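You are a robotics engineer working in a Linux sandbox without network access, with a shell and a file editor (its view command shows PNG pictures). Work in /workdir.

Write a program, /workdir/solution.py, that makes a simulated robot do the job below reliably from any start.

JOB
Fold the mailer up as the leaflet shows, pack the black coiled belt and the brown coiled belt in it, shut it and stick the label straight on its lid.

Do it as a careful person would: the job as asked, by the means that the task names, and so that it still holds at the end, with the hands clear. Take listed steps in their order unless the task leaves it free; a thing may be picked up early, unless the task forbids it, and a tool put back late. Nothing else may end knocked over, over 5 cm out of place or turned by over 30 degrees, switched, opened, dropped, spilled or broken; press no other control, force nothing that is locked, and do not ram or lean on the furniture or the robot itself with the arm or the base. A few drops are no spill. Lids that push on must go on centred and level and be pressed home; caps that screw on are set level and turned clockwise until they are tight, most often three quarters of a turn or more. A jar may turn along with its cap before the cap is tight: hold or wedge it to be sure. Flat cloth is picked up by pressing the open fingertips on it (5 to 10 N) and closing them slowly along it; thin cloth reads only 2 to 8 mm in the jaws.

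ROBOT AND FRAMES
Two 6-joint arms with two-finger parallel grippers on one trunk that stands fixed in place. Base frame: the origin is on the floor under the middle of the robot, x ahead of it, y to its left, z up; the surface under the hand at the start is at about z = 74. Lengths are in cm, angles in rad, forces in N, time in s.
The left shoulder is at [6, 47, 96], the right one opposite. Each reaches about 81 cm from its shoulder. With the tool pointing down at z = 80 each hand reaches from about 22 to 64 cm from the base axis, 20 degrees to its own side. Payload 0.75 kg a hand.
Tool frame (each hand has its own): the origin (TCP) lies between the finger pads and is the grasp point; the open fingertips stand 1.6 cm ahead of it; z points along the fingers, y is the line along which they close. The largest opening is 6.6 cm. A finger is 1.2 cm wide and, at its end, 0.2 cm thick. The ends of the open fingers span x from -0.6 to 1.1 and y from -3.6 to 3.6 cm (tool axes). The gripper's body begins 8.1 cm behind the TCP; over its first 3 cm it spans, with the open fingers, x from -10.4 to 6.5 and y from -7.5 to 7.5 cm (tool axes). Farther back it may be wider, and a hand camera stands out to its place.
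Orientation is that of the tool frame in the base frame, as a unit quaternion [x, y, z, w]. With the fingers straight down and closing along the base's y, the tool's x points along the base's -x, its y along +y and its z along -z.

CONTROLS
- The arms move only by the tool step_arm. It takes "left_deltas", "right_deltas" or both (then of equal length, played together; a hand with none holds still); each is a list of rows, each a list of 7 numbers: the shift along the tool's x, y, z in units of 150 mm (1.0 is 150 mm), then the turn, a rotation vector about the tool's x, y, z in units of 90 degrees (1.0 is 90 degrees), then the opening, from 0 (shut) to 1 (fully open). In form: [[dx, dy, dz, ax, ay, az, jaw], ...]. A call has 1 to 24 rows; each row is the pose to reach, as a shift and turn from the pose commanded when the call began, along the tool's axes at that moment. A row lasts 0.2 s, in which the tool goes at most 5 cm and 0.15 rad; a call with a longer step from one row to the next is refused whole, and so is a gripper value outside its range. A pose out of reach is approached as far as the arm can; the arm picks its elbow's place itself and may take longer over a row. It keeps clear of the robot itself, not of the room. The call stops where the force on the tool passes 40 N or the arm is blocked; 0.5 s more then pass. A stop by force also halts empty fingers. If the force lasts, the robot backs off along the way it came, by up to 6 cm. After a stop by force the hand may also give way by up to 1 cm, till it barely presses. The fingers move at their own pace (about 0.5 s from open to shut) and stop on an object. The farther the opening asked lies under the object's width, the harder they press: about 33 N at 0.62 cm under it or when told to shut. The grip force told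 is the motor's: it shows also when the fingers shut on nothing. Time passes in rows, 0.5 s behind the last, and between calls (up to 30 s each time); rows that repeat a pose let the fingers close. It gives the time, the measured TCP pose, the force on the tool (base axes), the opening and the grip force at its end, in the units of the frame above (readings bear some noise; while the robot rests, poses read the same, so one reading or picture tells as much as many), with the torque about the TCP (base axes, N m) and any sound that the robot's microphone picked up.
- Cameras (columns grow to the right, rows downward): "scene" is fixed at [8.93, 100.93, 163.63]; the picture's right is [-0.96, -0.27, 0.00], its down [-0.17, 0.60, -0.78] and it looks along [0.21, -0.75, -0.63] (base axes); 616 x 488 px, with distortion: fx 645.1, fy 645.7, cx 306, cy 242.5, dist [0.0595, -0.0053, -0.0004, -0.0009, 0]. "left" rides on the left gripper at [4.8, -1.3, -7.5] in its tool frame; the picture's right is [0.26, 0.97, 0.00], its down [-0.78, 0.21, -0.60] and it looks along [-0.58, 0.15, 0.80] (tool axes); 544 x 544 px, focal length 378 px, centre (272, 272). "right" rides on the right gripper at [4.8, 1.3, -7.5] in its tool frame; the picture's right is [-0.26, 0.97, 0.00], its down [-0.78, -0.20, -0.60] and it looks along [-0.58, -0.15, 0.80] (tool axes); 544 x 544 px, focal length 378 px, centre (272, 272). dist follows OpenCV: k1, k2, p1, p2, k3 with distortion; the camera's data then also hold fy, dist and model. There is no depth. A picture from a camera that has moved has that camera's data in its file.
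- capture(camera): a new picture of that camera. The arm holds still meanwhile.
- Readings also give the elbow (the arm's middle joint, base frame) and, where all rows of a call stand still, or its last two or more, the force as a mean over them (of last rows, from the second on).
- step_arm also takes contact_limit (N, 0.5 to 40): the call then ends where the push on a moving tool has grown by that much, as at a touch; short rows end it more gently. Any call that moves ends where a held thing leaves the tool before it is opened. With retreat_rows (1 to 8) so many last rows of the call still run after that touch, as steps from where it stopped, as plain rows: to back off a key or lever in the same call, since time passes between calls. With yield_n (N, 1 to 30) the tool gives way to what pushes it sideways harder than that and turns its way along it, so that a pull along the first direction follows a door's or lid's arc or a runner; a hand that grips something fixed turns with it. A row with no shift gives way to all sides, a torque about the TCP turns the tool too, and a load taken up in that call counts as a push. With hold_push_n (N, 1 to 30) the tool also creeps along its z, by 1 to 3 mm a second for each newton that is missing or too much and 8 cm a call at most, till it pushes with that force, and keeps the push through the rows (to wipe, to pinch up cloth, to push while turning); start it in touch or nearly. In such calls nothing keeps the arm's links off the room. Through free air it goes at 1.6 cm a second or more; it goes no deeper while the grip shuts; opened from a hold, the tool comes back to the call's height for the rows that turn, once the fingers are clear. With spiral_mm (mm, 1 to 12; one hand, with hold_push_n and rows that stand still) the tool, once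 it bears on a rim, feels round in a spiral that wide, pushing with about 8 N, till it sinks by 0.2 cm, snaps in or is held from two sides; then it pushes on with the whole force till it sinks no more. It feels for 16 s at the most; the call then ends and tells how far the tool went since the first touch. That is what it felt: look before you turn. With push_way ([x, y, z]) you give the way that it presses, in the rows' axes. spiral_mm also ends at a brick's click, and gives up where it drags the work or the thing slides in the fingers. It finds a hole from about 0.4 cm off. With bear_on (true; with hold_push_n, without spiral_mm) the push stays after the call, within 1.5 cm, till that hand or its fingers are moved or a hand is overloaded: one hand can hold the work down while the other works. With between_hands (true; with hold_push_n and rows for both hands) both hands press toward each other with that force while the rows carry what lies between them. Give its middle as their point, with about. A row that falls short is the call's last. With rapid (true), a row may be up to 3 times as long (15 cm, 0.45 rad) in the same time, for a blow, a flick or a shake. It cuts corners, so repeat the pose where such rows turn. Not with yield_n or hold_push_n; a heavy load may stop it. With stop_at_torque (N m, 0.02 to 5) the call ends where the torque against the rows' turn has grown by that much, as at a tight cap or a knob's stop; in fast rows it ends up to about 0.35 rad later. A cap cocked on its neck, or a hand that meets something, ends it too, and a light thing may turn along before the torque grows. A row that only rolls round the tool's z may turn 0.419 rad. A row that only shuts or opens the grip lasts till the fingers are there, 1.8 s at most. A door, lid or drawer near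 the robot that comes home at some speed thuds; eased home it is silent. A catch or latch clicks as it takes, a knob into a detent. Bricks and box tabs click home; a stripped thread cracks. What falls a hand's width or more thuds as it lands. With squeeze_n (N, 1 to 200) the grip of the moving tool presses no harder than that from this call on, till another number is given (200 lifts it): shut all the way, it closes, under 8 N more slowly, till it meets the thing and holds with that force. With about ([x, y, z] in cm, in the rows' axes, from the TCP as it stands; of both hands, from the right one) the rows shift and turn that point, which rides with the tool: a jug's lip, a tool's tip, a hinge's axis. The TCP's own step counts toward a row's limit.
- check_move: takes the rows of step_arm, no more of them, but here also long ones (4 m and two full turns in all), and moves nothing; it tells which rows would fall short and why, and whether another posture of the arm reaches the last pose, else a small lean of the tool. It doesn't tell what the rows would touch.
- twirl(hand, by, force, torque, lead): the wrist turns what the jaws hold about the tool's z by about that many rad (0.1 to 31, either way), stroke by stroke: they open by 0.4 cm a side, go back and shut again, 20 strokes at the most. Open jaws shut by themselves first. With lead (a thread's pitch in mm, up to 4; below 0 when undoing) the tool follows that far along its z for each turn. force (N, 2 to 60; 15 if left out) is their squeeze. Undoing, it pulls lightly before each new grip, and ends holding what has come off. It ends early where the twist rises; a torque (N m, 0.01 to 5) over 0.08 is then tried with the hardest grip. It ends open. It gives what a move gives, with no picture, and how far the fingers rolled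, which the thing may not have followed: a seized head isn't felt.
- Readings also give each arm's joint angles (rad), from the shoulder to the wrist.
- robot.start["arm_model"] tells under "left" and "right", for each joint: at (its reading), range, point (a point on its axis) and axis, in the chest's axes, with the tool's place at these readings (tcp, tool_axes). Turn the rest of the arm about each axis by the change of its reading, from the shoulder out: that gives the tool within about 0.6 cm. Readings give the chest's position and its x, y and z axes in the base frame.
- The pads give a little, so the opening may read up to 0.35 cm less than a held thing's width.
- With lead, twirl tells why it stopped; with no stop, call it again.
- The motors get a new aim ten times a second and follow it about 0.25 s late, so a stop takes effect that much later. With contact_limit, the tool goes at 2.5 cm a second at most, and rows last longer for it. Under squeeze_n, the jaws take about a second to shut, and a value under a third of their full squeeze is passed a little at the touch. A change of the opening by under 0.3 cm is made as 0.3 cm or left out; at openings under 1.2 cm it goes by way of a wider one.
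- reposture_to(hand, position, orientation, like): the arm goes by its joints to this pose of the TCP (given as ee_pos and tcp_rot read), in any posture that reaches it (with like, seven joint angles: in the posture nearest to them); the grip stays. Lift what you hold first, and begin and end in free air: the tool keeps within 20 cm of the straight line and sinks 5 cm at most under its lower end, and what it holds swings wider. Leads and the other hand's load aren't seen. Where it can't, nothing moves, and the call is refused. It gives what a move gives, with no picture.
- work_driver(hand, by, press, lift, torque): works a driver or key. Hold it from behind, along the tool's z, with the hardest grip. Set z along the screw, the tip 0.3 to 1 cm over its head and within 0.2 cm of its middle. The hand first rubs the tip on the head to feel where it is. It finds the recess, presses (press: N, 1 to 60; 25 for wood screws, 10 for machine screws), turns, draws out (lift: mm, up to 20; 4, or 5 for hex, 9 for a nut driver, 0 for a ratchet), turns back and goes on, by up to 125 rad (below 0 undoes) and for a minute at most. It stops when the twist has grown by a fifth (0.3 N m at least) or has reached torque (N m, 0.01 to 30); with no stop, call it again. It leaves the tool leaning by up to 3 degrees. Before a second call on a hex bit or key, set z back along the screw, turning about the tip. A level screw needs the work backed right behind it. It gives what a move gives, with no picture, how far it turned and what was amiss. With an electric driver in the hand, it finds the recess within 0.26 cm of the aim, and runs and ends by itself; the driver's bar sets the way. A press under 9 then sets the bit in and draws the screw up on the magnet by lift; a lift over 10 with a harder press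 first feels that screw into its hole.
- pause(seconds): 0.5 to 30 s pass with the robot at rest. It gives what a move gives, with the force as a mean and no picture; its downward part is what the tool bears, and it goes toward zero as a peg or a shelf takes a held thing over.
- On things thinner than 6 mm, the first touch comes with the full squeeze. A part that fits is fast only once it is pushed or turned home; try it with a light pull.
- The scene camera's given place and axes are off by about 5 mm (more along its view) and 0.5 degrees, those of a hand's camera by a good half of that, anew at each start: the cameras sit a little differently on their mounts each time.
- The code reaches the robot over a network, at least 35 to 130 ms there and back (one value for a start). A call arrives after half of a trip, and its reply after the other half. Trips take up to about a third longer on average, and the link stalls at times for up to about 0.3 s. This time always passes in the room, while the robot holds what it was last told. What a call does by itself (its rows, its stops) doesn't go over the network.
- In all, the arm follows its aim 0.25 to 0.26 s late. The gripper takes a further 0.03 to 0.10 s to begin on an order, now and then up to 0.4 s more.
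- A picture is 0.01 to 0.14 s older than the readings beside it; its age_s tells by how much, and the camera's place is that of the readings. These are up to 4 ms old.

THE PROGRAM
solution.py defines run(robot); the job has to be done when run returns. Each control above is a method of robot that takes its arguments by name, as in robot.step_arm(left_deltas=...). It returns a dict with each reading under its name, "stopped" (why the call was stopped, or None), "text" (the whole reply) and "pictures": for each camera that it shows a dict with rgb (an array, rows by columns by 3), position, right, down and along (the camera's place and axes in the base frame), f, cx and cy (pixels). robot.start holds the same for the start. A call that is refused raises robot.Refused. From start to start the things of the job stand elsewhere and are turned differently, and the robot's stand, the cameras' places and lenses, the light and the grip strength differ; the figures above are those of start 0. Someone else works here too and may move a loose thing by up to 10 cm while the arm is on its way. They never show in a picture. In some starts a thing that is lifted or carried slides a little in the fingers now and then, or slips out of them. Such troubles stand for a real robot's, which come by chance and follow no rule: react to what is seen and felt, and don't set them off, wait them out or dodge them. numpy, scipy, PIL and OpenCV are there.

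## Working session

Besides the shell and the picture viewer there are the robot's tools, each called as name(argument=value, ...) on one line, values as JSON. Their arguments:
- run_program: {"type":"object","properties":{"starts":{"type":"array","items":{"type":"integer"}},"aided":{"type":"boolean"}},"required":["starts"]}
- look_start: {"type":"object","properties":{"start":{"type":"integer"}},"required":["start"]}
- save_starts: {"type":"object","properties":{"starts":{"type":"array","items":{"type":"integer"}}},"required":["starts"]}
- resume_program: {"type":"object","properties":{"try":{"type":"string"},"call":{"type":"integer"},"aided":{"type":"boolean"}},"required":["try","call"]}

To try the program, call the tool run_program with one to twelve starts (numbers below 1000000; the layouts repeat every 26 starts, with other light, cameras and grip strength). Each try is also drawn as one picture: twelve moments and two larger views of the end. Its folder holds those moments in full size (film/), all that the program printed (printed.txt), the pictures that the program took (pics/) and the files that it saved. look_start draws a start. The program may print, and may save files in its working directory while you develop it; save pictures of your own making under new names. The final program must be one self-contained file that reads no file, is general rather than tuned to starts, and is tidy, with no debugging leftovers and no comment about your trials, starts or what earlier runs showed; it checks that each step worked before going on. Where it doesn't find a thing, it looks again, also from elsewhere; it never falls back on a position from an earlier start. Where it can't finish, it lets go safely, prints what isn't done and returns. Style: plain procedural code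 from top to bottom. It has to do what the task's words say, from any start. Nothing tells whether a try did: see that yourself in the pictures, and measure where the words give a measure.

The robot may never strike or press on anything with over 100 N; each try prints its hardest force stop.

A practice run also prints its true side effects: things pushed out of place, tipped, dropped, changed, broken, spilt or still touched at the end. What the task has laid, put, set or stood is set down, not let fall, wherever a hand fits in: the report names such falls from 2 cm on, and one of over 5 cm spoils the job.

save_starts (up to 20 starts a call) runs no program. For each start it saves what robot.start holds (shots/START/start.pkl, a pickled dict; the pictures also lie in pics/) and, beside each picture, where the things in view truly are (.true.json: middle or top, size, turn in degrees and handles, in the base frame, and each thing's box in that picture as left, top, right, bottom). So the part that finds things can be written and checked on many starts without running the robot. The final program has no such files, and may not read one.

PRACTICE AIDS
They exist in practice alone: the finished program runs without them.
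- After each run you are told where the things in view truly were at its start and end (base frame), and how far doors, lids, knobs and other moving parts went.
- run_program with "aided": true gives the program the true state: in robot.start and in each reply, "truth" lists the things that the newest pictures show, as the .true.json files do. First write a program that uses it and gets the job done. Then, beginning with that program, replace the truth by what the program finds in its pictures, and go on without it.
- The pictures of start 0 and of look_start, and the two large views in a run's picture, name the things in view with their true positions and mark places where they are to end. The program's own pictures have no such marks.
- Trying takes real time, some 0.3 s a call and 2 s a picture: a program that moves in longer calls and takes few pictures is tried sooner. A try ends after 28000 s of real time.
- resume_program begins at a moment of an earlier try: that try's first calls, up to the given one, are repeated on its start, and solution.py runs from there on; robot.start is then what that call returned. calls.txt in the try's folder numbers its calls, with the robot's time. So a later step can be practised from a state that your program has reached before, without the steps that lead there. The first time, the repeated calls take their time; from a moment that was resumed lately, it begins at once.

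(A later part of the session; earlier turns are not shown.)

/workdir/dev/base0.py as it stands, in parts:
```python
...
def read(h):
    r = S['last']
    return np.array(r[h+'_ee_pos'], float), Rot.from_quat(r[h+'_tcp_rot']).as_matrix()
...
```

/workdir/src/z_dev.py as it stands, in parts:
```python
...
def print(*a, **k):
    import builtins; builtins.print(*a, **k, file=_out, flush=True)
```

```bash
cd /workdir; for s in 133 155; do echo == $s; cat runs/084_start$s/out.txt | cut -c1-200; done; ls runs/084_start155
```

```text
== 133
    calibrate/calibrate calibrated 0.53
get_ready t=112 #61 |  
  >> pick_up_back_wall ('left',) [33.9  6.9  0.2] 0.04
    raise_back_wall/drag drag ([-3, 18], np.float64(0.1)) ([3, 18], np.float64(0.1))
    raise_back_wall/drag lags [-0.12 -0.11 -0.05] [0.24 0.07 0.14] [ -0.58  -0.32 -13.  ] [  2.47   0.59 -13.  ]
fold_mailer/raise_back_wall t=168 #83 moved [ 0.5 -0.3 -2.7] |  
    pick_up_back_wall/pry pry -0.44 45.0 0.01
  >> crease_back_wall ('left',) [ 40.4   5.7 -14.5] 0.01
fold_mailer/raise_back_wall t=237 #113 moved [-1.1 -0.4 -6.7] | lbe=29 
fold_mailer/raise_back_wall t=266 #121 moved [-0.2 -1.  -1.5] |  
  >> pry_front_wall ('left',) [40.1  8.2  5.4] 0.02
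    stand_front_wall/drag drag ([-3, 18], np.float64(0.1)) ([-3, 18], np.float64(0.1))
    stand_front_wall/drag lags [ 0.07  0.01 -0.03] [ 0.29 -0.1   0.09] [ -0.57  -0.83 -13.  ] [  4.34  -1.45 -13.  ]
fold_mailer/stand_front_wall t=330 #145 |  
    pry_front_wall/pry pry -0.12 66.0 0.14
fold_mailer/stand_front_wall t=371 #164 |  
fold_mailer/stand_front_wall t=409 #177 | lfe=-8 rfe=-6 
  >> overfold_back_wall ('left',) [48.4  0.1 11.2] 0.02
    stand_back_wall/drag drag ([-3, 18], np.float64(0.1)) ([0, 18], np.float64(0.1))
    stand_back_wall/drag lags [0.24 0.31 0.02] [ 0.18 -0.2   0.16] [ -1.2   -3.81 -13.  ] [  5.33  -6.37 -13.  ]
fold_mailer/stand_back_wall t=467 #201 |  
fold_mailer/stand_back_wall t=524 #218 | tuck=3 lbe=-19 rbe=-8 
fold_mailer/build_side t=591 #241 | front=76 back=73 
fold_mailer/build_side t=623 #253 |  
fold_mailer/build_side t=644 #263 |  
  >> press_side_wall ('left',) [49.2 -0.4  4.7] 0.0
    build_side/drag drag ([-3, 18], np.float64(0.1)) ([0, 18], np.float64(0.1))
    build_side/drag lags [-0.01  0.13  0.02] [ 0.18 -0.13  0.  ] [  5.56   5.19 -13.  ] [ -0.3    2.11 -13.  ]
fold_mailer/build_side t=711 #289 |  
    lift_side_wall/pry pry -0.18 50.0 0.17
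fold_mailer/build_side t=770 #315 |  
    build_side/roll_side_wall over [-1.01  5.08  4.76]
    build_side/roll_side_wall closed [-1.08  5.11  4.79]
    roll_side_wall/latch_side_wall squeezed 0.82 [-1.12  8.41  2.45]
  ** roll_side_wall/latch_side_wall t=792 heard : click
    roll_side_wall/latch_side_wall drawn 0.94 [-1.15  8.4   1.62]
fold_mailer/build_side t=807 #330 | front=89 back=88 
build_side/take_over t=835 #340 |   ERR:li=90/99
  >> fold_ears ('right',) [36.5 12.1  7.4] 0.11
fold_mailer/build_side t=864 #349 |  
fold_mailer/build_side t=917 #366 |  
    lift_side_wall/pry pry -0.27 50.0 0.26
fold_mailer/build_side t=976 #390 |  
    build_side/roll_side_wall over [-0.88  5.07  5.08]
    build_side/roll_side_wall closed [-0.87  5.17  4.88]
    roll_side_wall/latch_side_wall squeezed 1.7 [-0.95  7.94  2.87]
    roll_side_wall/latch_side_wall squeezed 0.84 [-0.78  8.32  2.49]
  ** roll_side_wall/latch_side_wall t=1001 heard : click
    roll_side_wall/latch_side_wall drawn 0.86 [-0.79  8.26  2.37]
fold_mailer/build_side t=1016 #406 |   ERR:ri=90/99
fold_mailer/fold_lid_flaps t=1058 #418 |  
fold_mailer/fold_lid_flaps t=1094 #429 moved [-1.  -0.6 -6.2] | rw=33 
Trying to fold the right wing: fold wing did not work
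fold_mailer/recover t=1123 #440 moved [0.7 0.3 3.8] |   ERR:ri=90/99
fold_mailer/recover t=1136 #445 |   AGREE 0.24
fold_lid_flaps/take_over t=1163 #455 |   AGREE 0.25
fold_mailer/fold_lid_flaps t=1197 #466 |  
fold_lid_flaps/take_over t=1220 #474 |   AGREE 0.23 ERR:ri=90/100
fold_mailer/fold_lid_flaps t=1261 #486 |   ERR:ri=90/99
  >> press_label ('left',) [41.5 11.1 22. ] 0.0
pack_belts/make_room_to_finish t=1279 #492 moved [-0.5 -0.   0.2] |   ERR:ri=90/99
pack_belts/make_room_to_finish t=1295 #498 |   AGREE 0.24
pack_belt/look_inside t=1340 #516 |  
    look_inside/belts_inside shares {'black': np.float64(1.0), 'brown': np.float64(0.15)}
    pack_belt/look_inside inside {'black': np.float64(3.5)}
pack_belt/look_inside t=1385 #535 |  
    look_inside/belts_inside shares {'black': np.float64(1.0), 'brown': np.float64(1.0)}
    pack_belt/look_inside inside {'black': np.float64(3.25), 'brown': np.float64(-3.0)}
    hold/touch_down touch 0.1 0.6 -0.25
shut_lid/shut_mailer t=1426 #552 |  
shut_lid/shut_mailer t=1457 #564 |  
    hold/touch_down touch 0.31 0.9 -0.55
shut_lid/shut_mailer t=1486 #578 |  
label_lid/stick_label t=1499 #583 | rw=96 
    sight_label/fit_label label [0.18 0.   0.   1.  ] 0.89
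    stick_label/peel_label lean (36, -5)
lay_label/sight_held_label t=1527 #594 | tuck=61  AGREE 0.24 ERR:tuck=61/88
    label [ 0.3  -1.77 10.7 ] 0 34 [82.5, 86.9]
    sight_held_label/fit_label label [-0.18  0.12  0.13 -1.43] 0.74
  ** stick_label/lay_label t=1547 stopped in row 7 (left hand) : the force on the tool passed its limit at 49 N (the readings are from 
    press_label/touch_down touch 0.22 0.6 -0.38
    press_label/touch_down touch 0.15 0.9 -0.56
    press_label/touch_down touch 0.09 0.6 -0.4
label_lid/stick_label t=1593 #630 moved [ 3.4 -0.1  1.7] | tuck=88  AGREE 0.24 ERR:lt=90/76 ERR:li=90/104
    label [-2.99 -1.62  6.1 ] 0 1 [80.0, 80.2]
    stick_label/fit_label label [-2.    0.25  0.   -0.64] 0.39
Trying to stick the label on: the label does not lie straight on the lid
label_lid/recover t=1615 #639 | tuck=97  ERR:lt=90/76
    label [-3.04 -1.73  6.1 ] 0 1 [80.0, 80.2]
label_lid/recover t=1633 #644 | tuck=103  AGREE 0.22 ERR:tuck=103/89 ERR:lt=90/76 ERR:li=90/104
    label [-2.88 -1.61  6.1 ] 0 1 [80.0, 80.2]
    press_label/touch_down touch 0.43 0.6 -0.29
    press_label/touch_down touch 0.11 0.6 -0.39
label_lid/stick_label t=1671 #666 |   AGREE 0.21 ERR:tuck=103/88 ERR:lt=90/76 ERR:li=90/104
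    label [-2.9  -1.59  6.2 ] 0 3 [79.8, 80.7]
    stick_label/fit_label label [-0.67  0.4   0.   -1.29] 0.47
Trying to stick the label on: the label does not lie straight on the lid
label_lid/recover t=1692 #675 |   AGREE 0.24 ERR:tuck=104/88 ERR:lt=90/76
    label [-2.98 -1.77  6.2 ] 0 3 [79.8, 80.7]
label_lid/recover t=1709 #680 |   AGREE 0.22 ERR:tuck=103/88 ERR:lt=90/76 ERR:li=90/104
    label [-2.89 -1.6   6.2 ] 0 3 [79.8, 80.7]
    press_label/touch_down touch 0.33 0.6 -0.35
    press_label/touch_down touch 0.42 0.6 -0.44
    press_label/touch_down touch 0.37 0.9 -0.55
label_lid/stick_label t=1748 #704 |   AGREE 0.22 ERR:tuck=103/88 ERR:lt=90/76 ERR:li=90/103
    label [-2.91 -1.62  6.3 ] 0 3 [79.8, 80.8]
    stick_label/fit_label label [-0.73  0.38  0.   -1.5 ] 0.47
Trying to stick the label on: the label does not lie straight on the lid
label_lid/recover t=1769 #713 |   AGREE 0.25 ERR:tuck=100/88 ERR:lt=90/76
    label [-2.98 -1.83  6.3 ] 0 3 [79.8, 80.8]
label_lid/recover t=1786 #718 |   AGREE 0.21 ERR:lt=90/76 ERR:li=90/103
    label [-2.88 -1.64  6.3 ] 0 3 [79.8, 80.8]
    press_label/touch_down touch 0.28 0.6 -0.33
    press_label/touch_down touch 0.44 0.6 -0.44
    press_label/touch_down touch 0.38 0.9 -0.54
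label_lid/stick_label t=1825 #742 |   AGREE 0.22 ERR:lt=90/76 ERR:li=90/103
    label [-2.9  -1.65  6.3 ] 0 3 [79.8, 80.8]
    stick_label/fit_label label [-0.78  0.38  0.   -1.07] 0.45
Trying to stick the label on: the label does not lie straight on the lid
label_lid/recover t=1846 #751 |   ERR:lt=90/76
    label [-3.02 -1.82  6.3 ] 0 3 [79.8, 80.8]
label_lid/recover t=1864 #756 |   AGREE 0.22 ERR:lt=90/76 ERR:li=90/103
    label [-2.92 -1.65  6.3 ] 0 3 [79.8, 80.8]
    press_label/touch_down touch 0.43 0.6 -0.34
    press_label/touch_down touch 0.61 0.6 -0.43
    press_label/touch_down touch 0.29 0.6 -0.46
label_lid/stick_label t=1904 #779 |   AGREE 0.20 ERR:lt=90/76 ERR:li=90/103
    label [-3.01 -1.57  6.3 ] 0 3 [79.8, 80.8]
    stick_label/fit_label label [-0.8   0.4   0.   -1.29] 0.46
Trying to stick the label on: the label does not lie straight on the lid
label_lid/recover t=1924 #788 |   AGREE 0.24 ERR:tuck=97/88 ERR:lt=90/76
    label [-3.   -1.77  6.3 ] 0 3 [79.8, 80.8]
label_lid/recover t=1940 #793 |   AGREE 0.22 ERR:tuck=98/88 ERR:lt=90/76 ERR:li=90/103
    label [-2.92 -1.56  6.3 ] 0 3 [79.8, 80.8]
    press_label/touch_down touch 0.28 0.6 -0.32
    press_label/touch_down touch 0.61 0.6 -0.42
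    press_label/touch_down touch 0.14 0.6 -0.48
label_lid/stick_label t=1979 #816 |   AGREE 0.21 ERR:tuck=98/88 ERR:lt=90/76 ERR:li=90/103
    label [-3.   -1.57  6.3 ] 0 3 [79.8, 80.8]
    stick_label/fit_label label [-0.78  0.38  0.   -1.72] 0.45
Trying to stick the label on: the label does not lie straight on the lid
label_lid/recover t=1999 #825 |   AGREE 0.23 ERR:tuck=99/88 ERR:lt=90/76
    label [-3.06 -1.74  6.3 ] 0 3 [79.8, 80.8]
label_lid/recover t=2015 #830 |   AGREE 0.21 ERR:tuck=97/88 ERR:lt=90/76 ERR:li=90/103
    label [-2.95 -1.59  6.3 ] 0 3 [79.8, 80.8]
Giving up: could not stick the label on.  Not done: sticking the label on.
== 155
    calibrate/calibrate calibrated 0.63
get_ready t=126 #62 |  
  >> pick_up_back_wall ('right',) [ 38.8  -0.9 -16.5] 1.39
    raise_back_wall/drag drag ([-3, 18], np.float64(0.1)) ([-3, 12], np.float64(0.1))
    raise_back_wall/drag lags [ 0.27  0.05 -0.08] [-0.47  0.41 -0.06] [  0.79  -1.24 -13.  ] [  2.48  -1.42 -13.  ]
fold_mailer/raise_back_wall t=194 #87 |  
  >> pick_up_back_wall ('right',) [ 38.9  -1.  -13.9] 1.32
    raise_back_wall/drag drag ([-3, 18], np.float64(0.1)) ([-3, 18], np.float64(0.1))
    raise_back_wall/drag lags [ 0.02 -0.18 -0.06] [ 0.23 -0.16  0.07] [ -0.49  -0.83 -13.  ] [  3.5   -1.82 -13.  ]
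fold_mailer/raise_back_wall t=263 #111 |  
  >> pick_up_back_wall ('right',) stay 1.35
    pick_up_back_wall/pry pry -0.38 45.0 -0.06
  >> crease_back_wall ('right',) [46.9 -1.9  1.3] 0.0
fold_mailer/raise_back_wall t=335 #140 moved [-0.2  0.7  1.4] | lbe=1  tilt 1
fold_mailer/raise_back_wall t=370 #150 moved [0.  0.6 0.7] | tuck=-5 
  >> pry_front_wall ('left',) [46.7  1.3 -4.7] 0.07
    stand_front_wall/drag drag ([-3, 18], np.float64(0.1)) ([-3, 18], np.float64(0.1))
    stand_front_wall/drag lags [0.05 0.29 0.04] [-0.32 -0.01  0.08] [  4.38   6.91 -13.  ] [ -5.9    5.04 -13.  ]
fold_mailer/stand_front_wall t=438 #176 |  
    pry_front_wall/pry pry -0.26 66.0 -0.45
fold_mailer/stand_front_wall t=480 #195 |  
fold_mailer/stand_front_wall t=520 #208 | lfe=-9 rfe=-5 
  >> overfold_back_wall ('left',) [47.2 -6.5 18.5] 0.18
    stand_back_wall/drag drag ([-3, 18], np.float64(0.1)) ([-3, 18], np.float64(0.1))
    stand_back_wall/drag lags [-0.01 -0.06 -0.03] [ 0.04 -0.22 -0.11] [ -5.79  -6.18 -13.  ] [  2.14  -3.79 -13.  ]
fold_mailer/stand_back_wall t=582 #231 moved [-0.1  1.1 -2.8] |  
fold_mailer/stand_back_wall t=642 #248 | lbe=-28 rbe=6 
  >> fold_ears ('left',) [46.8 -6.4  8.7] 0.06
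    build_side/drag drag ([-3, 18], np.float64(0.1)) ([0, 18], np.float64(0.1))
    build_side/drag lags [0.22 0.24 0.02] [ 0.09  0.02 -0.  ] [  4.64   2.59 -13.  ] [  0.16  -0.12 -13.  ]
fold_mailer/build_side t=699 #272 |  
fold_mailer/build_side t=768 #294 | front=77 back=70 
fold_mailer/build_side t=803 #306 |  
  >> right_back_wall ('left',) [47.  -6.9 15.9] 0.21
    build_side/drag drag ([-3, 18], np.float64(0.1)) ([3, 18], np.float64(0.1))
    build_side/drag lags [ 0.45  0.16 -0.15] [-0.08 -0.14 -0.  ] [ -0.8   -2.69 -13.  ] [  1.15  -1.39 -13.  ]
fold_mailer/build_side t=870 #333 |  
fold_mailer/build_side t=900 #347 |  
  >> press_side_wall ('left',) [ 46.1  -2.7 -12.5] 0.0
    build_side/drag drag ([-3, 18], np.float64(0.1)) ([-3, 18], np.float64(0.1))
    build_side/drag lags [0.14 0.46 0.04] [ 0.41 -0.29  0.08] [  4.97   5.75 -13.  ] [ -0.31   0.94 -13.  ]
fold_mailer/build_side t=965 #373 moved [-0.1 -1.1  2.5] | back=78 
    lift_side_wall/pry pry 0.06 50.0 0.16
fold_mailer/build_side t=1028 #399 | lt=49 li=10 
    build_side/roll_side_wall over [-0.86  5.21  5.24]
    build_side/roll_side_wall closed [-0.87  5.12  5.1 ]
    roll_side_wall/latch_side_wall squeezed 0.83 [-0.97  8.55  2.44]
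    roll_side_wall/latch_side_wall drawn 0.91 [-0.96  8.52  2.18]
    roll_side_wall/latch_side_wall drawn 0.83 [-0.76  8.5   2.56]
    roll_side_wall/latch_side_wall drawn 0.83 [-0.72  8.47  2.82]
    roll_side_wall/latch_side_wall drawn 0.84 [-0.74  8.47  2.75]
fold_mailer/build_side t=1090 #423 | lo=52 lt=56 li=54  ERR:lt=56/43
Trying to lock the left wall: roll side wall did not work
fold_mailer/recover t=1116 #432 |   ERR:li=54/69
fold_mailer/recover t=1130 #437 |   ERR:lt=56/43 ERR:li=53/69
  >> right_back_wall ('left',) [44.3 -2.2  4.2] 0.0
    build_side/drag drag ([3, 6.5], np.float64(10.2)) ([0, 18], np.float64(0.1))
fold_mailer/build_side t=1150 #444 |   ERR:lt=56/43 ERR:li=53/69
  >> right_back_wall ('left',) [44.3 -2.1  4.2] 0.0
    build_side/drag drag ([3, 6.5], np.float64(10.4)) ([0, 18], np.float64(0.1))
fold_mailer/build_side t=1167 #450 |   ERR:lt=56/43 ERR:li=53/69
  >> right_back_wall ('left',) [44.3 -2.2  4.3] 0.0
    build_side/drag drag ([3, 6.5], np.float64(10.7)) ([0, 18], np.float64(0.1))
fold_mailer/build_side t=1185 #456 |   ERR:lt=56/43 ERR:li=53/69
  ** right_back_wall/travel t=1198 left hand out of reach, approach : row 5 (row 5: joint 2 at its end (1 is at the shoulder); short by 0.4 
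Trying to lock the left wall: row 5 (row 5: joint 2 at its end (1 is at the shoulder); short by 0.4 cm and 0.017 rad)
fold_mailer/recover t=1220 #470 |   ERR:li=54/69
fold_mailer/recover t=1234 #475 |   ERR:lt=57/43 ERR:li=53/69
    build_side/roll_side_wall over [-1.96  5.27  2.51]
    build_side/roll_side_wall closed [-1.89  5.4   2.53]
    roll_side_wall/latch_side_wall squeezed 0.85 [-1.92  8.52  0.32]
    roll_side_wall/latch_side_wall drawn 0.91 [-1.92  8.5   0.3 ]
    roll_side_wall/latch_side_wall drawn 0.83 [-1.84  8.5   0.5 ]
    roll_side_wall/latch_side_wall drawn 0.83 [-1.79  8.51  0.72]
    roll_side_wall/latch_side_wall drawn 0.83 [-1.67  8.45  0.57]
fold_mailer/build_side t=1309 #504 moved [ 0.5 -0.3 -3. ] | lo=52 lt=57 li=55  ERR:lt=57/42 ERR:li=55/72
Trying to lock the left wall: roll side wall did not work
fold_mailer/recover t=1338 #514 |   ERR:li=56/72
fold_mailer/recover t=1353 #519 |   ERR:lt=57/42 ERR:li=55/72
fold_mailer/build_side t=1401 #534 moved [ 0.5 -0.2 -2.3] |   ERR:lt=57/43 ERR:li=55/72
    build_side/roll_side_wall over [-0.14  6.16  5.82]
    build_side/roll_side_wall closed [-0.1   5.89  5.67]
  ** build_side/roll_side_wall t=1422 stopped in row 5 (left hand) : the force on the tool passed its limit at 44 N (the readings are from 
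Trying to lock the left wall: stopped in row 5 (left hand): the force on the tool passed its limit at 44 N (the readings are from after the stop); the commanded pose is now the measured one
fold_mailer/recover t=1454 #552 | lo=53 lt=50 li=64 
fold_mailer/recover t=1471 #557 |  
  >> roll_side_wall ('left',) [ 46.5  -2.7 -11.4] 0.0
    build_side/drag drag ([-3, 6.5], np.float64(10.9)) ([-3, 18], np.float64(0.1))
fold_mailer/build_side t=1491 #564 |  
  >> roll_side_wall ('left',) [ 46.5  -2.7 -11.4] 0.0
    build_side/drag drag ([0, 6.5], np.float64(11.3)) ([-3, 18], np.float64(0.1))
fold_mailer/build_side t=1509 #570 |  
  >> roll_side_wall ('left',) [ 46.5  -2.7 -11.5] 0.0
    build_side/drag drag ([-3, 6.5], np.float64(10.3)) ([-3, 18], np.float64(0.1))
fold_mailer/build_side t=1529 #576 |  
    build_side/roll_side_wall over [-0.87  5.76  5.01]
    build_side/roll_side_wall closed [-0.17  6.64  5.6 ]
    roll_side_wall/latch_side_wall squeezed 1.09 [ 0.4  11.01  4.1 ]
fold_mailer/build_side t=1578 #593 |   AGREE 0.02 ERR:front=84/69 ERR:li=90/70
fold_mailer/build_side t=1590 #597 | front=70 lo=20 lt=73 li=43 
Trying to lock the left wall: roll side wall did not work
fold_mailer/recover t=1619 #606 |  
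fold_mailer/recover t=1635 #611 |   ERR:lt=72/46 ERR:li=44/70
fold_mailer/build_side t=1698 #627 moved [ 0.4 -0.3 -2.9] | lo=16  ERR:li=45/70
  >> press_side_wall ('left',) [ 45.2  -3.2 -15.6] 0.0
    build_side/drag drag ([-3, 6.5], np.float64(9.6)) ([-3, 18], np.float64(0.1))
fold_mailer/build_side t=1723 #634 |   ERR:lt=71/46 ERR:li=45/70
  >> press_side_wall ('left',) [ 47.2  -2.1 -11.6] 0.0
    build_side/drag drag ([-3, 6.5], np.float64(10.0)) ([-3, 18], np.float64(0.1))
fold_mailer/build_side t=1744 #641 |   ERR:lt=71/46 ERR:li=45/70
  >> press_side_wall ('left',) [ 47.2  -2.2 -11.6] 0.0
    build_side/drag drag ([-3, 6.5], np.float64(8.3)) ([-3, 18], np.float64(0.1))
fold_mailer/build_side t=1766 #648 |   ERR:lt=70/46 ERR:li=45/70
fold_mailer/build_side t=1817 #666 | lo=18 li=59  ERR:li=59/70
Trying to lock the left wall: lift side wall did not work
fold_mailer/recover t=1848 #677 |  
fold_mailer/recover t=1864 #682 |   ERR:lt=58/46 ERR:li=58/70
Giving up: could not lock the left wall.  Not done: folding the mailer, packing the belts, shutting the lid, sticking the label on.
calls.txt
film
film.png
log.pkl
moves.pkl
out.txt
pics
printed.txt
s111.pkl
s140.pkl
s150.pkl
s176.pkl
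s195.pkl
s208.pkl
s231.pkl
s248.pkl
s272.pkl
s294.pkl
s306.pkl
s333.pkl
s347.pkl
s373.pkl
s399.pkl
s423.pkl
s432.pkl
s437.pkl
s444.pkl
s450.pkl
s456.pkl
s470.pkl
s475.pkl
s504.pkl
s514.pkl
s519.pkl
s534.pkl
s552.pkl
s557.pkl
s564.pkl
s570.pkl
s576.pkl
s593.pkl
s597.pkl
s606.pkl
s611.pkl
s62.pkl
s627.pkl
s634.pkl
s641.pkl
s648.pkl
s666.pkl
s677.pkl
s682.pkl
s87.pkl
solution.py
```

```bash
cd /workdir; for s in 130 134 136 138 139 141; do echo == $s; grep -E "ERR|AGREE|Trying|\*\*|tilt|label|lags|touch|shares|Backing|Looking" runs/084_start$s/out.txt | grep -v click | cut -c1-170; done; cat dev/lib.py | head -80; cat dev/pics.py dev/mv.py
```

```text
== 130
    raise_back_wall/drag lags [-0.44  0.01  0.04] [-0.1   0.1   0.29] [ -5.51  -4.13 -13.  ] [  1.45   1.11 -13.  ]
Trying to stand the front wall up: pry front wall did not work
fold_mailer/stand_front_wall t=456 #195 | lfe=-13 rfe=-6  ERR:rbe=-10/0
    stand_back_wall/drag lags [-0.42 -0.    0.07] [ 0.07 -0.31  0.12] [ -5.82  -5.75 -13.  ] [  3.98  -4.34 -13.  ]
    hold/touch_down touch 0.46 0.6 -0.21
    build_side/drag lags [-0.17 -0.33  0.02] [-0.01  0.05 -0.07] [ -2.6   -2.56 -13.  ] [ -3.16   3.7  -13.  ]
fold_mailer/build_side t=870 #352 | front=89 lfe=90  AGREE 0.25
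fold_mailer/build_side t=1079 #430 |   AGREE 0.24
fold_mailer/fold_lid_flaps t=1120 #442 |   AGREE 0.24
fold_lid_flaps/take_over t=1180 #461 |   AGREE 0.24 ERR:ri=90/99
  >> press_label ('left',) [41.5 10.2 11.1] 0.0
    look_inside/belts_inside shares {'black': np.float64(0.73), 'brown': np.float64(0.29)}
    look_inside/belts_inside shares {'black': np.float64(0.71), 'brown': np.float64(0.98)}
    hold/touch_down touch 0.08 0.6 -0.26
shut_lid/shut_mailer t=1408 #548 | tuck=85 lw=97  ERR:rw=90/100
    hold/touch_down touch 0.24 0.6 -0.41
shut_lid/shut_mailer t=1440 #561 |   ERR:rw=90/100
label_lid/stick_label t=1457 #567 | rw=97 
    sight_label/fit_label label [0.27 0.18 0.   1.43] 0.85
    stick_label/peel_label lean (52, 5)
lay_label/sight_held_label t=1485 #578 | tuck=63 lw=88  AGREE 0.25 ERR:tuck=63/88 ERR:lw=88/99
    label [ 0.52 -1.84 10.8 ] 0 35 [82.6, 87.0]
    sight_held_label/fit_label label [-0.23  0.17  0.42 -1.07] 0.78
    press_label/touch_down touch 0.29 0.6 -0.28
    press_label/touch_down touch 0.16 0.6 -0.44
label_lid/stick_label t=1552 #610 | tuck=86 
    label [ 0.21 -2.39  6.  ] 1 3 [79.8, 80.2]
    stick_label/fit_label label [ 0.1  -0.4   0.    0.21] 0.84
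== 134
    stand_back_wall/drag lags [ 0.42  0.25 -0.04] [-0.09  0.08 -0.06] [ -0.11  -2.5  -13.  ] [  5.53  -5.11 -13.  ]
    build_side/drag lags [0.12 0.18 0.03] [ 0.11 -0.   -0.01] [  4.3    4.35 -13.  ] [ -1.88   2.46 -13.  ]
fold_mailer/build_side t=965 #374 |   ERR:rt=90/80 ERR:ri=90/99
fold_mailer/fold_lid_flaps t=1009 #386 | lid=-1  ERR:ri=90/99
Trying to fold the right wing: fold wing did not work
fold_mailer/recover t=1077 #408 moved [ 0.6 -0.   3.2] |   ERR:rt=90/80 ERR:ri=90/99
fold_mailer/recover t=1091 #413 |   ERR:rt=90/80
fold_lid_flaps/take_over t=1119 #423 |   ERR:ri=90/99
fold_mailer/fold_lid_flaps t=1155 #434 | rw=100  ERR:ri=90/99
fold_lid_flaps/take_over t=1179 #442 |   ERR:rt=90/80 ERR:ri=90/100
  >> press_label ('left',) [40.9 10.7 16.4] 0.0
pack_belts/make_room_to_finish t=1242 #460 |   AGREE 0.24
    look_inside/belts_inside shares {'black': np.float64(1.0), 'brown': np.float64(0.04)}
    look_inside/belts_inside shares {'black': np.float64(1.0), 'brown': np.float64(1.0)}
    hold/touch_down touch 0.04 0.6 -0.39
label_lid/stick_label t=1482 #551 | rw=97 
    sight_label/fit_label label [ 0.66 -0.39  0.    4.44] 0.9
    stick_label/peel_label lean (52, 5)
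lay_label/sight_held_label t=1529 #566 | tuck=62  AGREE 0.22 ERR:tuck=62/88 ERR:lw=88/98
    label [ 0.56 -2.29 10.8 ] -1 35 [82.5, 87.0]
    sight_held_label/fit_label label [-0.05 -0.28  0.34 -1.79] 0.75
    press_label/touch_down touch 0.06 0.6 -0.35
    press_label/touch_down touch 0.12 0.6 -0.44
label_lid/stick_label t=1598 #598 | tuck=86 
    label [-0.38 -2.61  6.  ] 1 3 [79.8, 80.2]
    stick_label/fit_label label [-0.47 -0.35  0.    0.  ] 0.81
== 136
    raise_back_wall/drag lags [-0.19 -0.18 -0.01] [-0.14 -0.16 -0.04] [ -1.39  -0.84 -13.  ] [ -3.59   4.98 -13.  ]
    raise_back_wall/drag lags [-0.13 -0.25  0.01] [-0.55  0.7  -0.02] [ -1.15  -1.28 -13.  ] [ -6.1    6.26 -13.  ]
    raise_back_wall/drag lags [-0.37 -0.08  0.02] [ 0.01  0.37 -0.02] [ -6.77  -5.21 -13.  ] [  2.08  -0.08 -13.  ]
    pry/touch_down touch 0.09 0.6 -0.2
    pry/touch_down touch 0.15 0.6 -0.2
    overfold_front_wall/touch_down touch 0.11 0.6 -0.21
    stand_back_wall/drag lags [-0.23 -0.33 -0.01] [ 0.01  0.04 -0.03] [ -1.98  -2.57 -13.  ] [  3.76  -0.81 -13.  ]
    build_side/drag lags [-0.24 -0.32  0.02] [-0.23  0.27 -0.02] [ -0.63  -0.6  -13.  ] [ -0.45   0.57 -13.  ]
build_side/take_over t=926 #374 |   ERR:li=90/99
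fold_mailer/build_side t=1090 #436 |   AGREE 0.25
fold_mailer/fold_lid_flaps t=1132 #448 |   AGREE 0.24
fold_lid_flaps/take_over t=1190 #467 |   ERR:ri=90/99
  >> press_label ('left',) [40.6  5.8 18.7] 0.0
pack_belts/make_room_to_finish t=1249 #485 |   AGREE 0.23
    look_inside/belts_inside shares {'black': np.float64(0.96), 'brown': np.float64(0.21)}
    look_inside/belts_inside shares {'black': np.float64(1.0), 'brown': np.float64(0.94)}
    hold/touch_down touch 0.14 0.9 -0.6
label_lid/stick_label t=1476 #575 | rw=98 
    sight_label/fit_label label [0.57 0.18 0.   2.72] 0.78
    stick_label/peel_label lean (52, 5)
lay_label/sight_held_label t=1512 #588 | tuck=63  AGREE 0.24 ERR:tuck=63/88 ERR:lw=88/98
    label [ 0.56 -1.67 10.7 ] 1 35 [82.4, 87.0]
    sight_held_label/fit_label label [ 0.1   0.28  0.26 -0.36] 0.76
    hold/touch_down touch 0.05 0.6 -0.21
    press_label/touch_down touch 0.14 0.6 -0.35
    press_label/touch_down touch 0.21 0.9 -0.62
label_lid/stick_label t=1582 #622 | tuck=86 
    label [-0.25 -2.58  6.  ] 1 3 [79.8, 80.2]
    stick_label/fit_label label [-0.3  -0.47  0.   -1.07] 0.94
== 138
    hold/touch_down touch 0.14 0.6 -0.21
    raise_back_wall/drag lags [-0.03  0.16 -0.1 ] [-0.06 -0.07 -0.05] [  1.45  -0.9  -13.  ] [  5.93  -4.74 -13.  ]
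    raise_back_wall/drag lags [ 0.04 -0.21  0.04] [-0.07 -0.26 -0.02] [  0.08  -0.71 -13.  ] [ -4.29   5.99 -13.  ]
    hold/touch_down touch 0.19 0.6 -0.2
    raise_back_wall/drag lags [-0.27 -0.14 -0.03] [ 0.12  0.13 -0.01] [ -5.52  -4.57 -13.  ] [  1.58  -1.26 -13.  ]
    pry/touch_down touch 0.15 0.6 -0.2
fold_mailer/raise_back_wall t=377 #167 moved [-0.9 -0.5 -5.5] | back=70 lbe=26  tilt 1
    stand_back_wall/drag lags [ 0.07 -0.11  0.  ] [ 0.15 -0.28 -0.05] [ -2.43  -2.94 -13.  ] [  4.55  -3.98 -13.  ]
    build_side/drag lags [ 0.06 -0.16 -0.  ] [ 0.15 -0.07  0.13] [ -1.5   -2.77 -13.  ] [  1.72   1.1  -13.  ]
    build_side/drag lags [ 0.13  0.22 -0.13] [ 0.52 -0.47 -0.  ] [  0.89  -2.01 -13.  ] [ -7.56   5.95 -13.  ]
    pry/touch_down touch 0.08 0.6 -0.2
    scoop/touch_down touch 0.06 0.6 -0.27
  >> press_label ('left',) [42.1  7.4 11.6] 0.0
    look_inside/belts_inside shares {'black': np.float64(0.83), 'brown': np.float64(0.21)}
    look_inside/belts_inside shares {'black': np.float64(0.83), 'brown': np.float64(1.0)}
shut_lid/shut_mailer t=1524 #582 | tuck=85 lw=97  ERR:rw=90/100
    hold/touch_down touch 0.16 0.9 -0.55
shut_lid/shut_mailer t=1557 #596 |   ERR:rw=90/100
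label_lid/stick_label t=1576 #602 | rw=97 
    sight_label/fit_label label [ 0.3  -0.27  0.    5.16] 0.78
    stick_label/peel_label lean (52, 5)
lay_label/sight_held_label t=1607 #614 | tuck=66 lw=89  AGREE 0.25 ERR:tuck=66/88
    label [ 0.56 -1.59 10.8 ] 0 36 [82.5, 87.0]
    sight_held_label/fit_label label [ 0.1   0.48  0.32 -0.72] 0.8
    hold/touch_down touch 0.14 0.6 -0.21
    press_label/touch_down touch 0.23 0.6 -0.29
    press_label/touch_down touch 0.24 0.6 -0.42
    press_label/touch_down touch 0.16 0.9 -0.55
label_lid/stick_label t=1677 #648 | tuck=85 
    label [-0.11 -2.65  6.  ] 0 3 [79.8, 80.2]
    stick_label/fit_label label [-0.12 -0.6   0.   -0.86] 0.89
== 139
    raise_back_wall/drag lags [-0.43 -0.08 -0.03] [ 0.04  0.04 -0.11] [ -5.83  -3.64 -13.  ] [  2.39   0.85 -13.  ]
    stand_front_wall/drag lags [ 0.12 -0.07  0.08] [-0.03  0.19 -0.02] [  0.71   0.31 -13.  ] [ -2.14   3.51 -13.  ]
    stand_back_wall/drag lags [ 0.2   0.39 -0.02] [ 0.12 -0.32 -0.02] [ -2.21  -3.58 -13.  ] [  5.53  -7.18 -13.  ]
fold_lid_flaps/take_over t=1060 #412 |   AGREE 0.23 ERR:rt=90/80 ERR:ri=90/100
fold_mailer/fold_lid_flaps t=1102 #424 |   ERR:ri=90/99
  >> press_label ('left',) [42.3  8.3 25.2] 0.0
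pack_belts/make_room_to_finish t=1120 #430 moved [-1.   0.5  0.2] |   AGREE 0.23 ERR:ri=90/99
pack_belts/make_room_to_finish t=1136 #436 moved [ 0.8 -0.3 -0.7] |   AGREE 0.23
    look_inside/belts_inside shares {'black': np.float64(1.0), 'brown': np.float64(0.08)}
    look_inside/belts_inside shares {'black': np.float64(1.0), 'brown': np.float64(1.0)}
    hold/touch_down touch 0.34 0.6 -0.42
shut_lid/shut_mailer t=1301 #503 | tuck=99  ERR:rw=90/121
shut_lid/shut_mailer t=1332 #515 moved [-0.2 -0.2  2.1] |   ERR:tuck=98/88 ERR:rw=90/100
label_lid/stick_label t=1345 #520 | rw=97 
    sight_label/fit_label label [ 0.18  0.15  0.   -1.  ] 0.88
    stick_label/peel_label lean (36, -20)
lay_label/sight_held_label t=1373 #531 | front=93  AGREE 0.24
    label [ 0.03 -1.22 11.1 ] 1 35 [82.9, 87.4]
    sight_held_label/fit_label label [-0.65  0.65  0.28 -0.72] 0.73
    press_label/touch_down touch -0.13 0.6 -0.32
    press_label/touch_down touch 0.13 0.6 -0.45
label_lid/stick_label t=1438 #562 |   ERR:tuck=98/88
    label [-0.19 -3.    6.  ] 1 3 [79.8, 80.2]
    stick_label/fit_label label [-0.3  -0.67  0.   -0.43] 0.79
== 141
    raise_back_wall/drag lags [ 0.04 -0.15 -0.  ] [-0.85  0.48 -0.02] [  1.49   0.59 -13.  ] [ -9.4    5.45 -13.  ]
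fold_mailer/raise_back_wall t=239 #113 moved [-0.4 -0.5 -1.5] | lbe=25  tilt 1
    stand_back_wall/drag lags [-0.22 -0.25  0.04] [ 0.32 -0.12 -0.01] [  0.   0. -13.] [  0.   0. -13.]
    build_side/drag lags [-0.03 -0.22 -0.01] [-0.15  0.04 -0.02] [  0.   0. -13.] [  0.   0. -13.]
fold_mailer/fold_lid_flaps t=1033 #398 |   AGREE 0.25
fold_lid_flaps/take_over t=1057 #406 |   AGREE 0.24
  >> press_label ('left',) [41.1  6.8 18.8] 0.0
pack_belts/make_room_to_finish t=1118 #424 |   AGREE 0.24
    look_inside/belts_inside shares {'black': np.float64(1.0), 'brown': np.float64(0.25)}
    look_inside/belts_inside shares {'black': np.float64(1.0), 'brown': np.float64(0.98)}
shut_lid/shut_mailer t=1322 #506 |   AGREE 0.07 BOXERR [-0.9  1.4  1.2] tilt 13
shut_lid/shut_mailer t=1334 #510 moved [ 0.8 -0.8  2. ] | tuck=81  AGREE 0.11 BOXERR [-0.1  0.6  3.2] tilt 13
label_lid/stick_label t=1349 #515 moved [-1.8 -2.8  9.6] | tuck=85 
    sight_label/fit_label label [0.96 0.15 0.   2.44] 0.83
    stick_label/peel_label lean (52, 5)
lay_label/sight_held_label t=1378 #526 moved [ 0.1 -0.5  0.1] |   AGREE 0.24
    label [ 0.38 -1.48 10.2 ] 0 35 [81.9, 86.5]
    sight_held_label/fit_label label [ 0.07  0.53 -0.36  0.36] 0.82
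    press_label/touch_down touch 0.13 0.6 -0.26
label_lid/stick_label t=1443 #557 |  
    label [-0.74 -2.91  6.  ] -1 3 [79.9, 80.2]
    stick_label/fit_label label [-0.85 -0.57  0.    0.64] 0.71
"""shared helpers for offline work"""
import pickle,sys,glob,json,numpy as np,cv2,os,time
for _f in sorted(glob.glob('/workdir/src/[a-y]_*.py'))+['/workdir/src/z_dev.py']: exec(compile(open(_f).read(),_f,'exec'),globals())
def rundir(r):
    r=str(r); return r if os.path.isdir(r) else sorted(glob.glob('/workdir/runs/'+r+('' if '_' in r else '_*')))[0]
def load_log(r): return pickle.load(open(rundir(r)+'/log.pkl','rb'))
def raw(e): return cv2.imdecode(e['jpg'],1)
def logged_view(e):
    S.setdefault('white',{})[e['name']]=e['white']
    v=view_of(e['name'],{**e['pic'],'rgb':raw(e)}); v.update(e['view']); return v
def layout_truth(k):
    out=[]
    for f in glob.glob(f'/workdir/shots/{k%26}/pics/*.true.json'):
        for t in json.load(open(f))['things']:
            if not any(o['name']==t['name'] and o.get('centre')==t.get('centre') for o in out): out.append(t)
    return out
def sheet(tiles,cols,path='/workdir/tmp/s.png'):
    tiles=[np.clip(t,0,255).astype(np.uint8) for t in tiles]; tiles=[np.dstack([t]*3) if t.ndim==2 else t for t in tiles]
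    H=max(t.shape[0] for t in tiles); W=max(t.shape[1] for t in tiles)
    tiles=[np.pad(t,((0,H-t.shape[0]),(0,W-t.shape[1]),(0,0))) for t in tiles]
    while len(tiles)%cols: tiles.append(0*tiles[0])
    cv2.imwrite(path,np.vstack([np.hstack(tiles[i:i+cols]) for i in range(0,len(tiles),cols)])[...,::-1])

class FakeRobot:
    n=0; start={}
    class Refused(Exception): pass
def offline(path):
    S.update(robot=FakeRobot(),reply={'left_finger_gap':0.8,'right_finger_gap':0.8}); load_state(path)
"""python3 dev/pics.py RUN CALL... : logged pictures at or before these calls"""
exec(open('/workdir/dev/lib.py').read())
L=load_log(sys.argv[1]); tiles=[]
for c in sys.argv[2:]:
    e=[e for e in L if e['call']<=int(c)][-1]; im=raw(e).copy(); im=np.uint8(255*(im/255.)**0.8)
    cv2.putText(im,'%d %s'%(e['call'],e['tag'][-30:]),(4,16),0,0.5,(255,255,0),1); tiles.append(cv2.resize(im,(420,420),interpolation=cv2.INTER_AREA))
sheet(tiles,min(3,len(tiles)))
"""python3 dev/mv.py RUN CALL0 CALL1 [hand]: the logged moves"""
exec(open('/workdir/dev/lib.py').read())
M=pickle.load(open(rundir(sys.argv[1])+'/moves.pkl','rb')); a,b=int(sys.argv[2]),int(sys.argv[3]); np.set_printoptions(precision=1)
for m in M:
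    for h in sys.argv[4:] or HANDS:
        e=m[h]
        if a<=e['call']<=b and (e['moved'] or sys.argv[4:]):
            S['box']=e['box']; g=Pose(*e['goal']); p,R=e['true']; B=mirror(h)@box_axes().T
            tp=lambda p,R,j: mirror(h)@to_box(p+R@tip_in_tool(j,0))
            print('#%d'%e['call'],h[0],e['tag'].split('/')[-1][:14],'goal',tp(g.p,g.R,g.jaw),'off',tp(p,R,g.jaw)-tp(g.p,g.R,g.jaw),'push',(B@g.push).round(),'F',(B@np.array(e['F'])).round(),'gap %.1f'%e['gap'],'STOP' if e['stopped'] else '')
```

```bash
cd /workdir; export OMP_NUM_THREADS=1 OPENBLAS_NUM_THREADS=1; python3 dev/mv.py 084_start133 588 612 | cut -c1-200; sed -n 594,604p runs/084_start133/calls.txt | cut -c1-250; python3 dev/pics.py 084_start133 592 594 630
```

```text
#588 r peel_label goal [-22.   35.8  13.8] off [-0.1 -0.  -0.1] push [0. 0. 0.] F [-0.  0. -3.] gap 0.0 
#589 r peel_label goal [-22.   35.8  17.8] off [ 0.   0.1 -0.1] push [0. 0. 0.] F [ 0.  1. -4.] gap 0.0 
#590 r travel goal [-1.8  2.  12.2] off [0.2 0.  0. ] push [0. 0. 0.] F [-5.  7.  2.] gap 0.0 
#591 l travel goal [ 4.4  8.4 18.8] off [-0.3 -0.1 -0. ] push [0. 0. 0.] F [-5.  4.  1.] gap 6.3 
#593 l travel goal [ 5.7  3.2 22.3] off [-0.2 -0.2 -0. ] push [0. 0. 0.] F [-6.  5. -1.] gap 6.3 
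#595 r lay_label goal [-2.5  2.2  7. ] off [0.2 0.1 0.2] push [0. 0. 0.] F [ 1. -2.  2.] gap 0.0 
#596 l travel goal [ 2.6 -1.8 10.1] off [-0.3 -0.1 -0.1] push [0. 0. 0.] F [ 0. -1.  4.] gap 0.3 
#597 l travel goal [ 2.5 -2.   9.6] off [-0.2 -0.1 -0. ] push [0. 0. 0.] F [ 1. -1.  2.] gap 0.0 
#598 l touch_down goal [ 2.5 -2.   7.8] off [-0.2 -0.1  0. ] push [0. 0. 0.] F [1. 0. 4.] gap 0.0 
#599 l touch_down goal [ 2.5 -2.   6.3] off [-0.2 -0.1  0.2] push [0. 0. 0.] F [0. 1. 4.] gap 0.0 
#600 l hold goal [ 2.5 -2.   6.5] off [-0.3 -0.1 -0. ] push [  0.   0. -10.] F [ 1. -2. 10.] gap 0.0 
#601 r lay_label goal [-2.1  2.2  7.7] off [-0.  -0.1  0. ] push [0. 0. 0.] F [-1. -1. -4.] gap 1.6 
#602 r lay_label goal [-3.8  2.2  7.9] off [0. 0. 0.] push [0. 0. 0.] F [-3.  4.  1.] gap 1.6 STOP
#603 l lay_label goal [ 2.5 -2.   6.5] off [-0.4  0.  -0.2] push [ 0.  0. -8.] F [-0. -0.  8.] gap 0.0 
#604 r lay_label goal [-6.6  2.2 10.7] off [ 0.1 -0.1  0.1] push [0. 0. 0.] F [ 5. -7. -4.] gap 1.6 
#605 l lift_off goal [ 2.5 -2.   9.5] off [ 0.2 -0.1 -0.1] push [0. 0. 0.] F [-1.  0. -3.] gap 0.0 
#606 r travel goal [-31.1  38.1  25.3] off [ 0.2  0.  -0.2] push [0. 0. 0.] F [ 4. -0.  1.] gap 6.6 
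#607 r travel goal [-31.1  38.1  25.3] off [ 0.  -0.  -0.2] push [0. 0. 0.] F [ 4. -0.  1.] gap 6.6 
#608 l travel goal [ 3.  -2.   9.3] off [0.2 0.1 0.2] push [0. 0. 0.] F [-4.  7. -1.] gap 3.7 
#609 l touch_down goal [ 3.  -2.   7.5] off [0.2 0.  0.2] push [0. 0. 0.] F [ 1. -1.  3.] gap 3.7 
#610 l touch_down goal [ 3.  -2.   5.8] off [ 0.2 -0.   0.2] push [0. 0. 0.] F [ 1. -1.  3.] gap 3.7 
#611 l touch_down goal [ 3.  -2.   5.5] off [ 0.2 -0.   0.4] push [0. 0. 0.] F [-0.  1.  6.] gap 3.7 
#612 l press_label goal [ 3.  -2.   5.9] off [ 0.2  0.  -0. ] push [  0.   0. -10.] F [ 4. -8. 11.] gap 3.6 
594 1526.7 s capture
595 1533.7 s step_arm
596 1539.7 s step_arm
597 1540.6 s step_arm
598 1541.3 s step_arm
599 1542.7 s step_arm
600 1543.8 s step_arm
601 1544.8 s step_arm
602 1546.7 s step_arm
603 1547.8 s step_arm
604 1550.8 s step_arm
```

View /workdir/tmp/s.png

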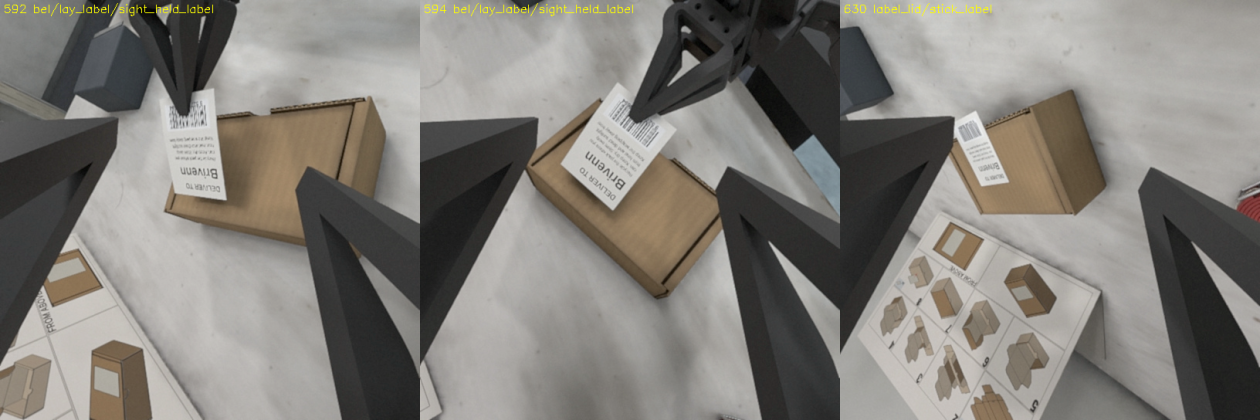

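```bash
cd /workdir; ls runs/084_start133/film runs/084_start133/pics | head -30; cat runs/084_start133/printed.txt | head; python3 - <<'E'
exec(open('/workdir/dev/lib.py').read())
M=pickle.load(open('runs/084_start133/moves.pkl','rb'))
for m in M:
    if 594<=m['left']['call']<=606:
        print(m['left']['call'], m['left']['stopped'], m['left']['F'], m['right']['F'], m['left']['true'][0], m['right']['true'][0])
E
```

```text
runs/084_start133/film:
00_0s.png
01_56s.png
02_128s.png
03_185s.png
04_303s.png
05_476s.png
06_737s.png
07_959s.png
08_1190s.png
09_1394s.png
10_1714s.png
11_2025s.png

runs/084_start133/pics:
000_left.json
000_left.png
000_right.json
000_right.png
000_scene.json
000_scene.png
004_left.json
004_left.png
006_left.json
006_left.png
008_left.json
008_left.png
011_left.json
011_left.png
013_left.json
595  [-4.1, 1.0, 0.5] [0.6, 2.3, 2.0] [45.89 17.43 96.93] [38.33  7.93 81.98]
596  [0.4, -0.7, 3.6] [1.1, 0.7, 1.9] [43.86 11.03 85.5 ] [38.29  7.86 81.78]
597  [1.6, -0.6, 1.7] [-0.1, 1.0, 1.3] [43.9  10.77 85.1 ] [38.28  7.85 81.76]
598  [0.7, 0.5, 3.6] [0.3, -0.2, 1.9] [43.9  10.78 83.35] [38.27  7.85 81.74]
599  [0.1, 0.7, 3.6] [0.5, -0.3, 0.8] [43.9  10.75 81.96] [38.23  7.84 81.69]
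600  [1.5, -1.6, 10.2] [0.7, -0.2, 0.9] [43.8  10.76 81.92] [38.16  7.83 81.6 ]
601  [0.4, -0.3, 10.9] [-1.1, 0.4, -3.6] [43.71 10.77 81.89] [38.41  8.2  82.51]
602 stopped in row 7 (left hand): the force on the tool passed its limit at 49 N (the readings are from after the stop); the commanded pose is now the measured one [-0.8, 0.8, 0.3] [-1.0, -4.3, 0.9] [43.54 10.71 81.85] [36.87  7.38 82.75]
603  [-0.3, -0.4, 8.2] [-2.3, -5.6, 2.8] [43.7  10.8  81.79] [36.88  7.41 82.79]
604  [-1.3, 0.8, 10.3] [2.3, 8.0, -3.9] [43.71 10.81 81.77] [34.41  6.57 85.61]
605  [-1.1, 0.0, -3.3] [2.4, 7.8, -4.4] [44.27 10.91 84.91] [34.4   6.55 85.62]
606  [0.9, -0.1, -3.9] [3.9, 1.7, 1.1] [44.36 10.87 85.13] [ 27.18 -35.98 100.82]
```

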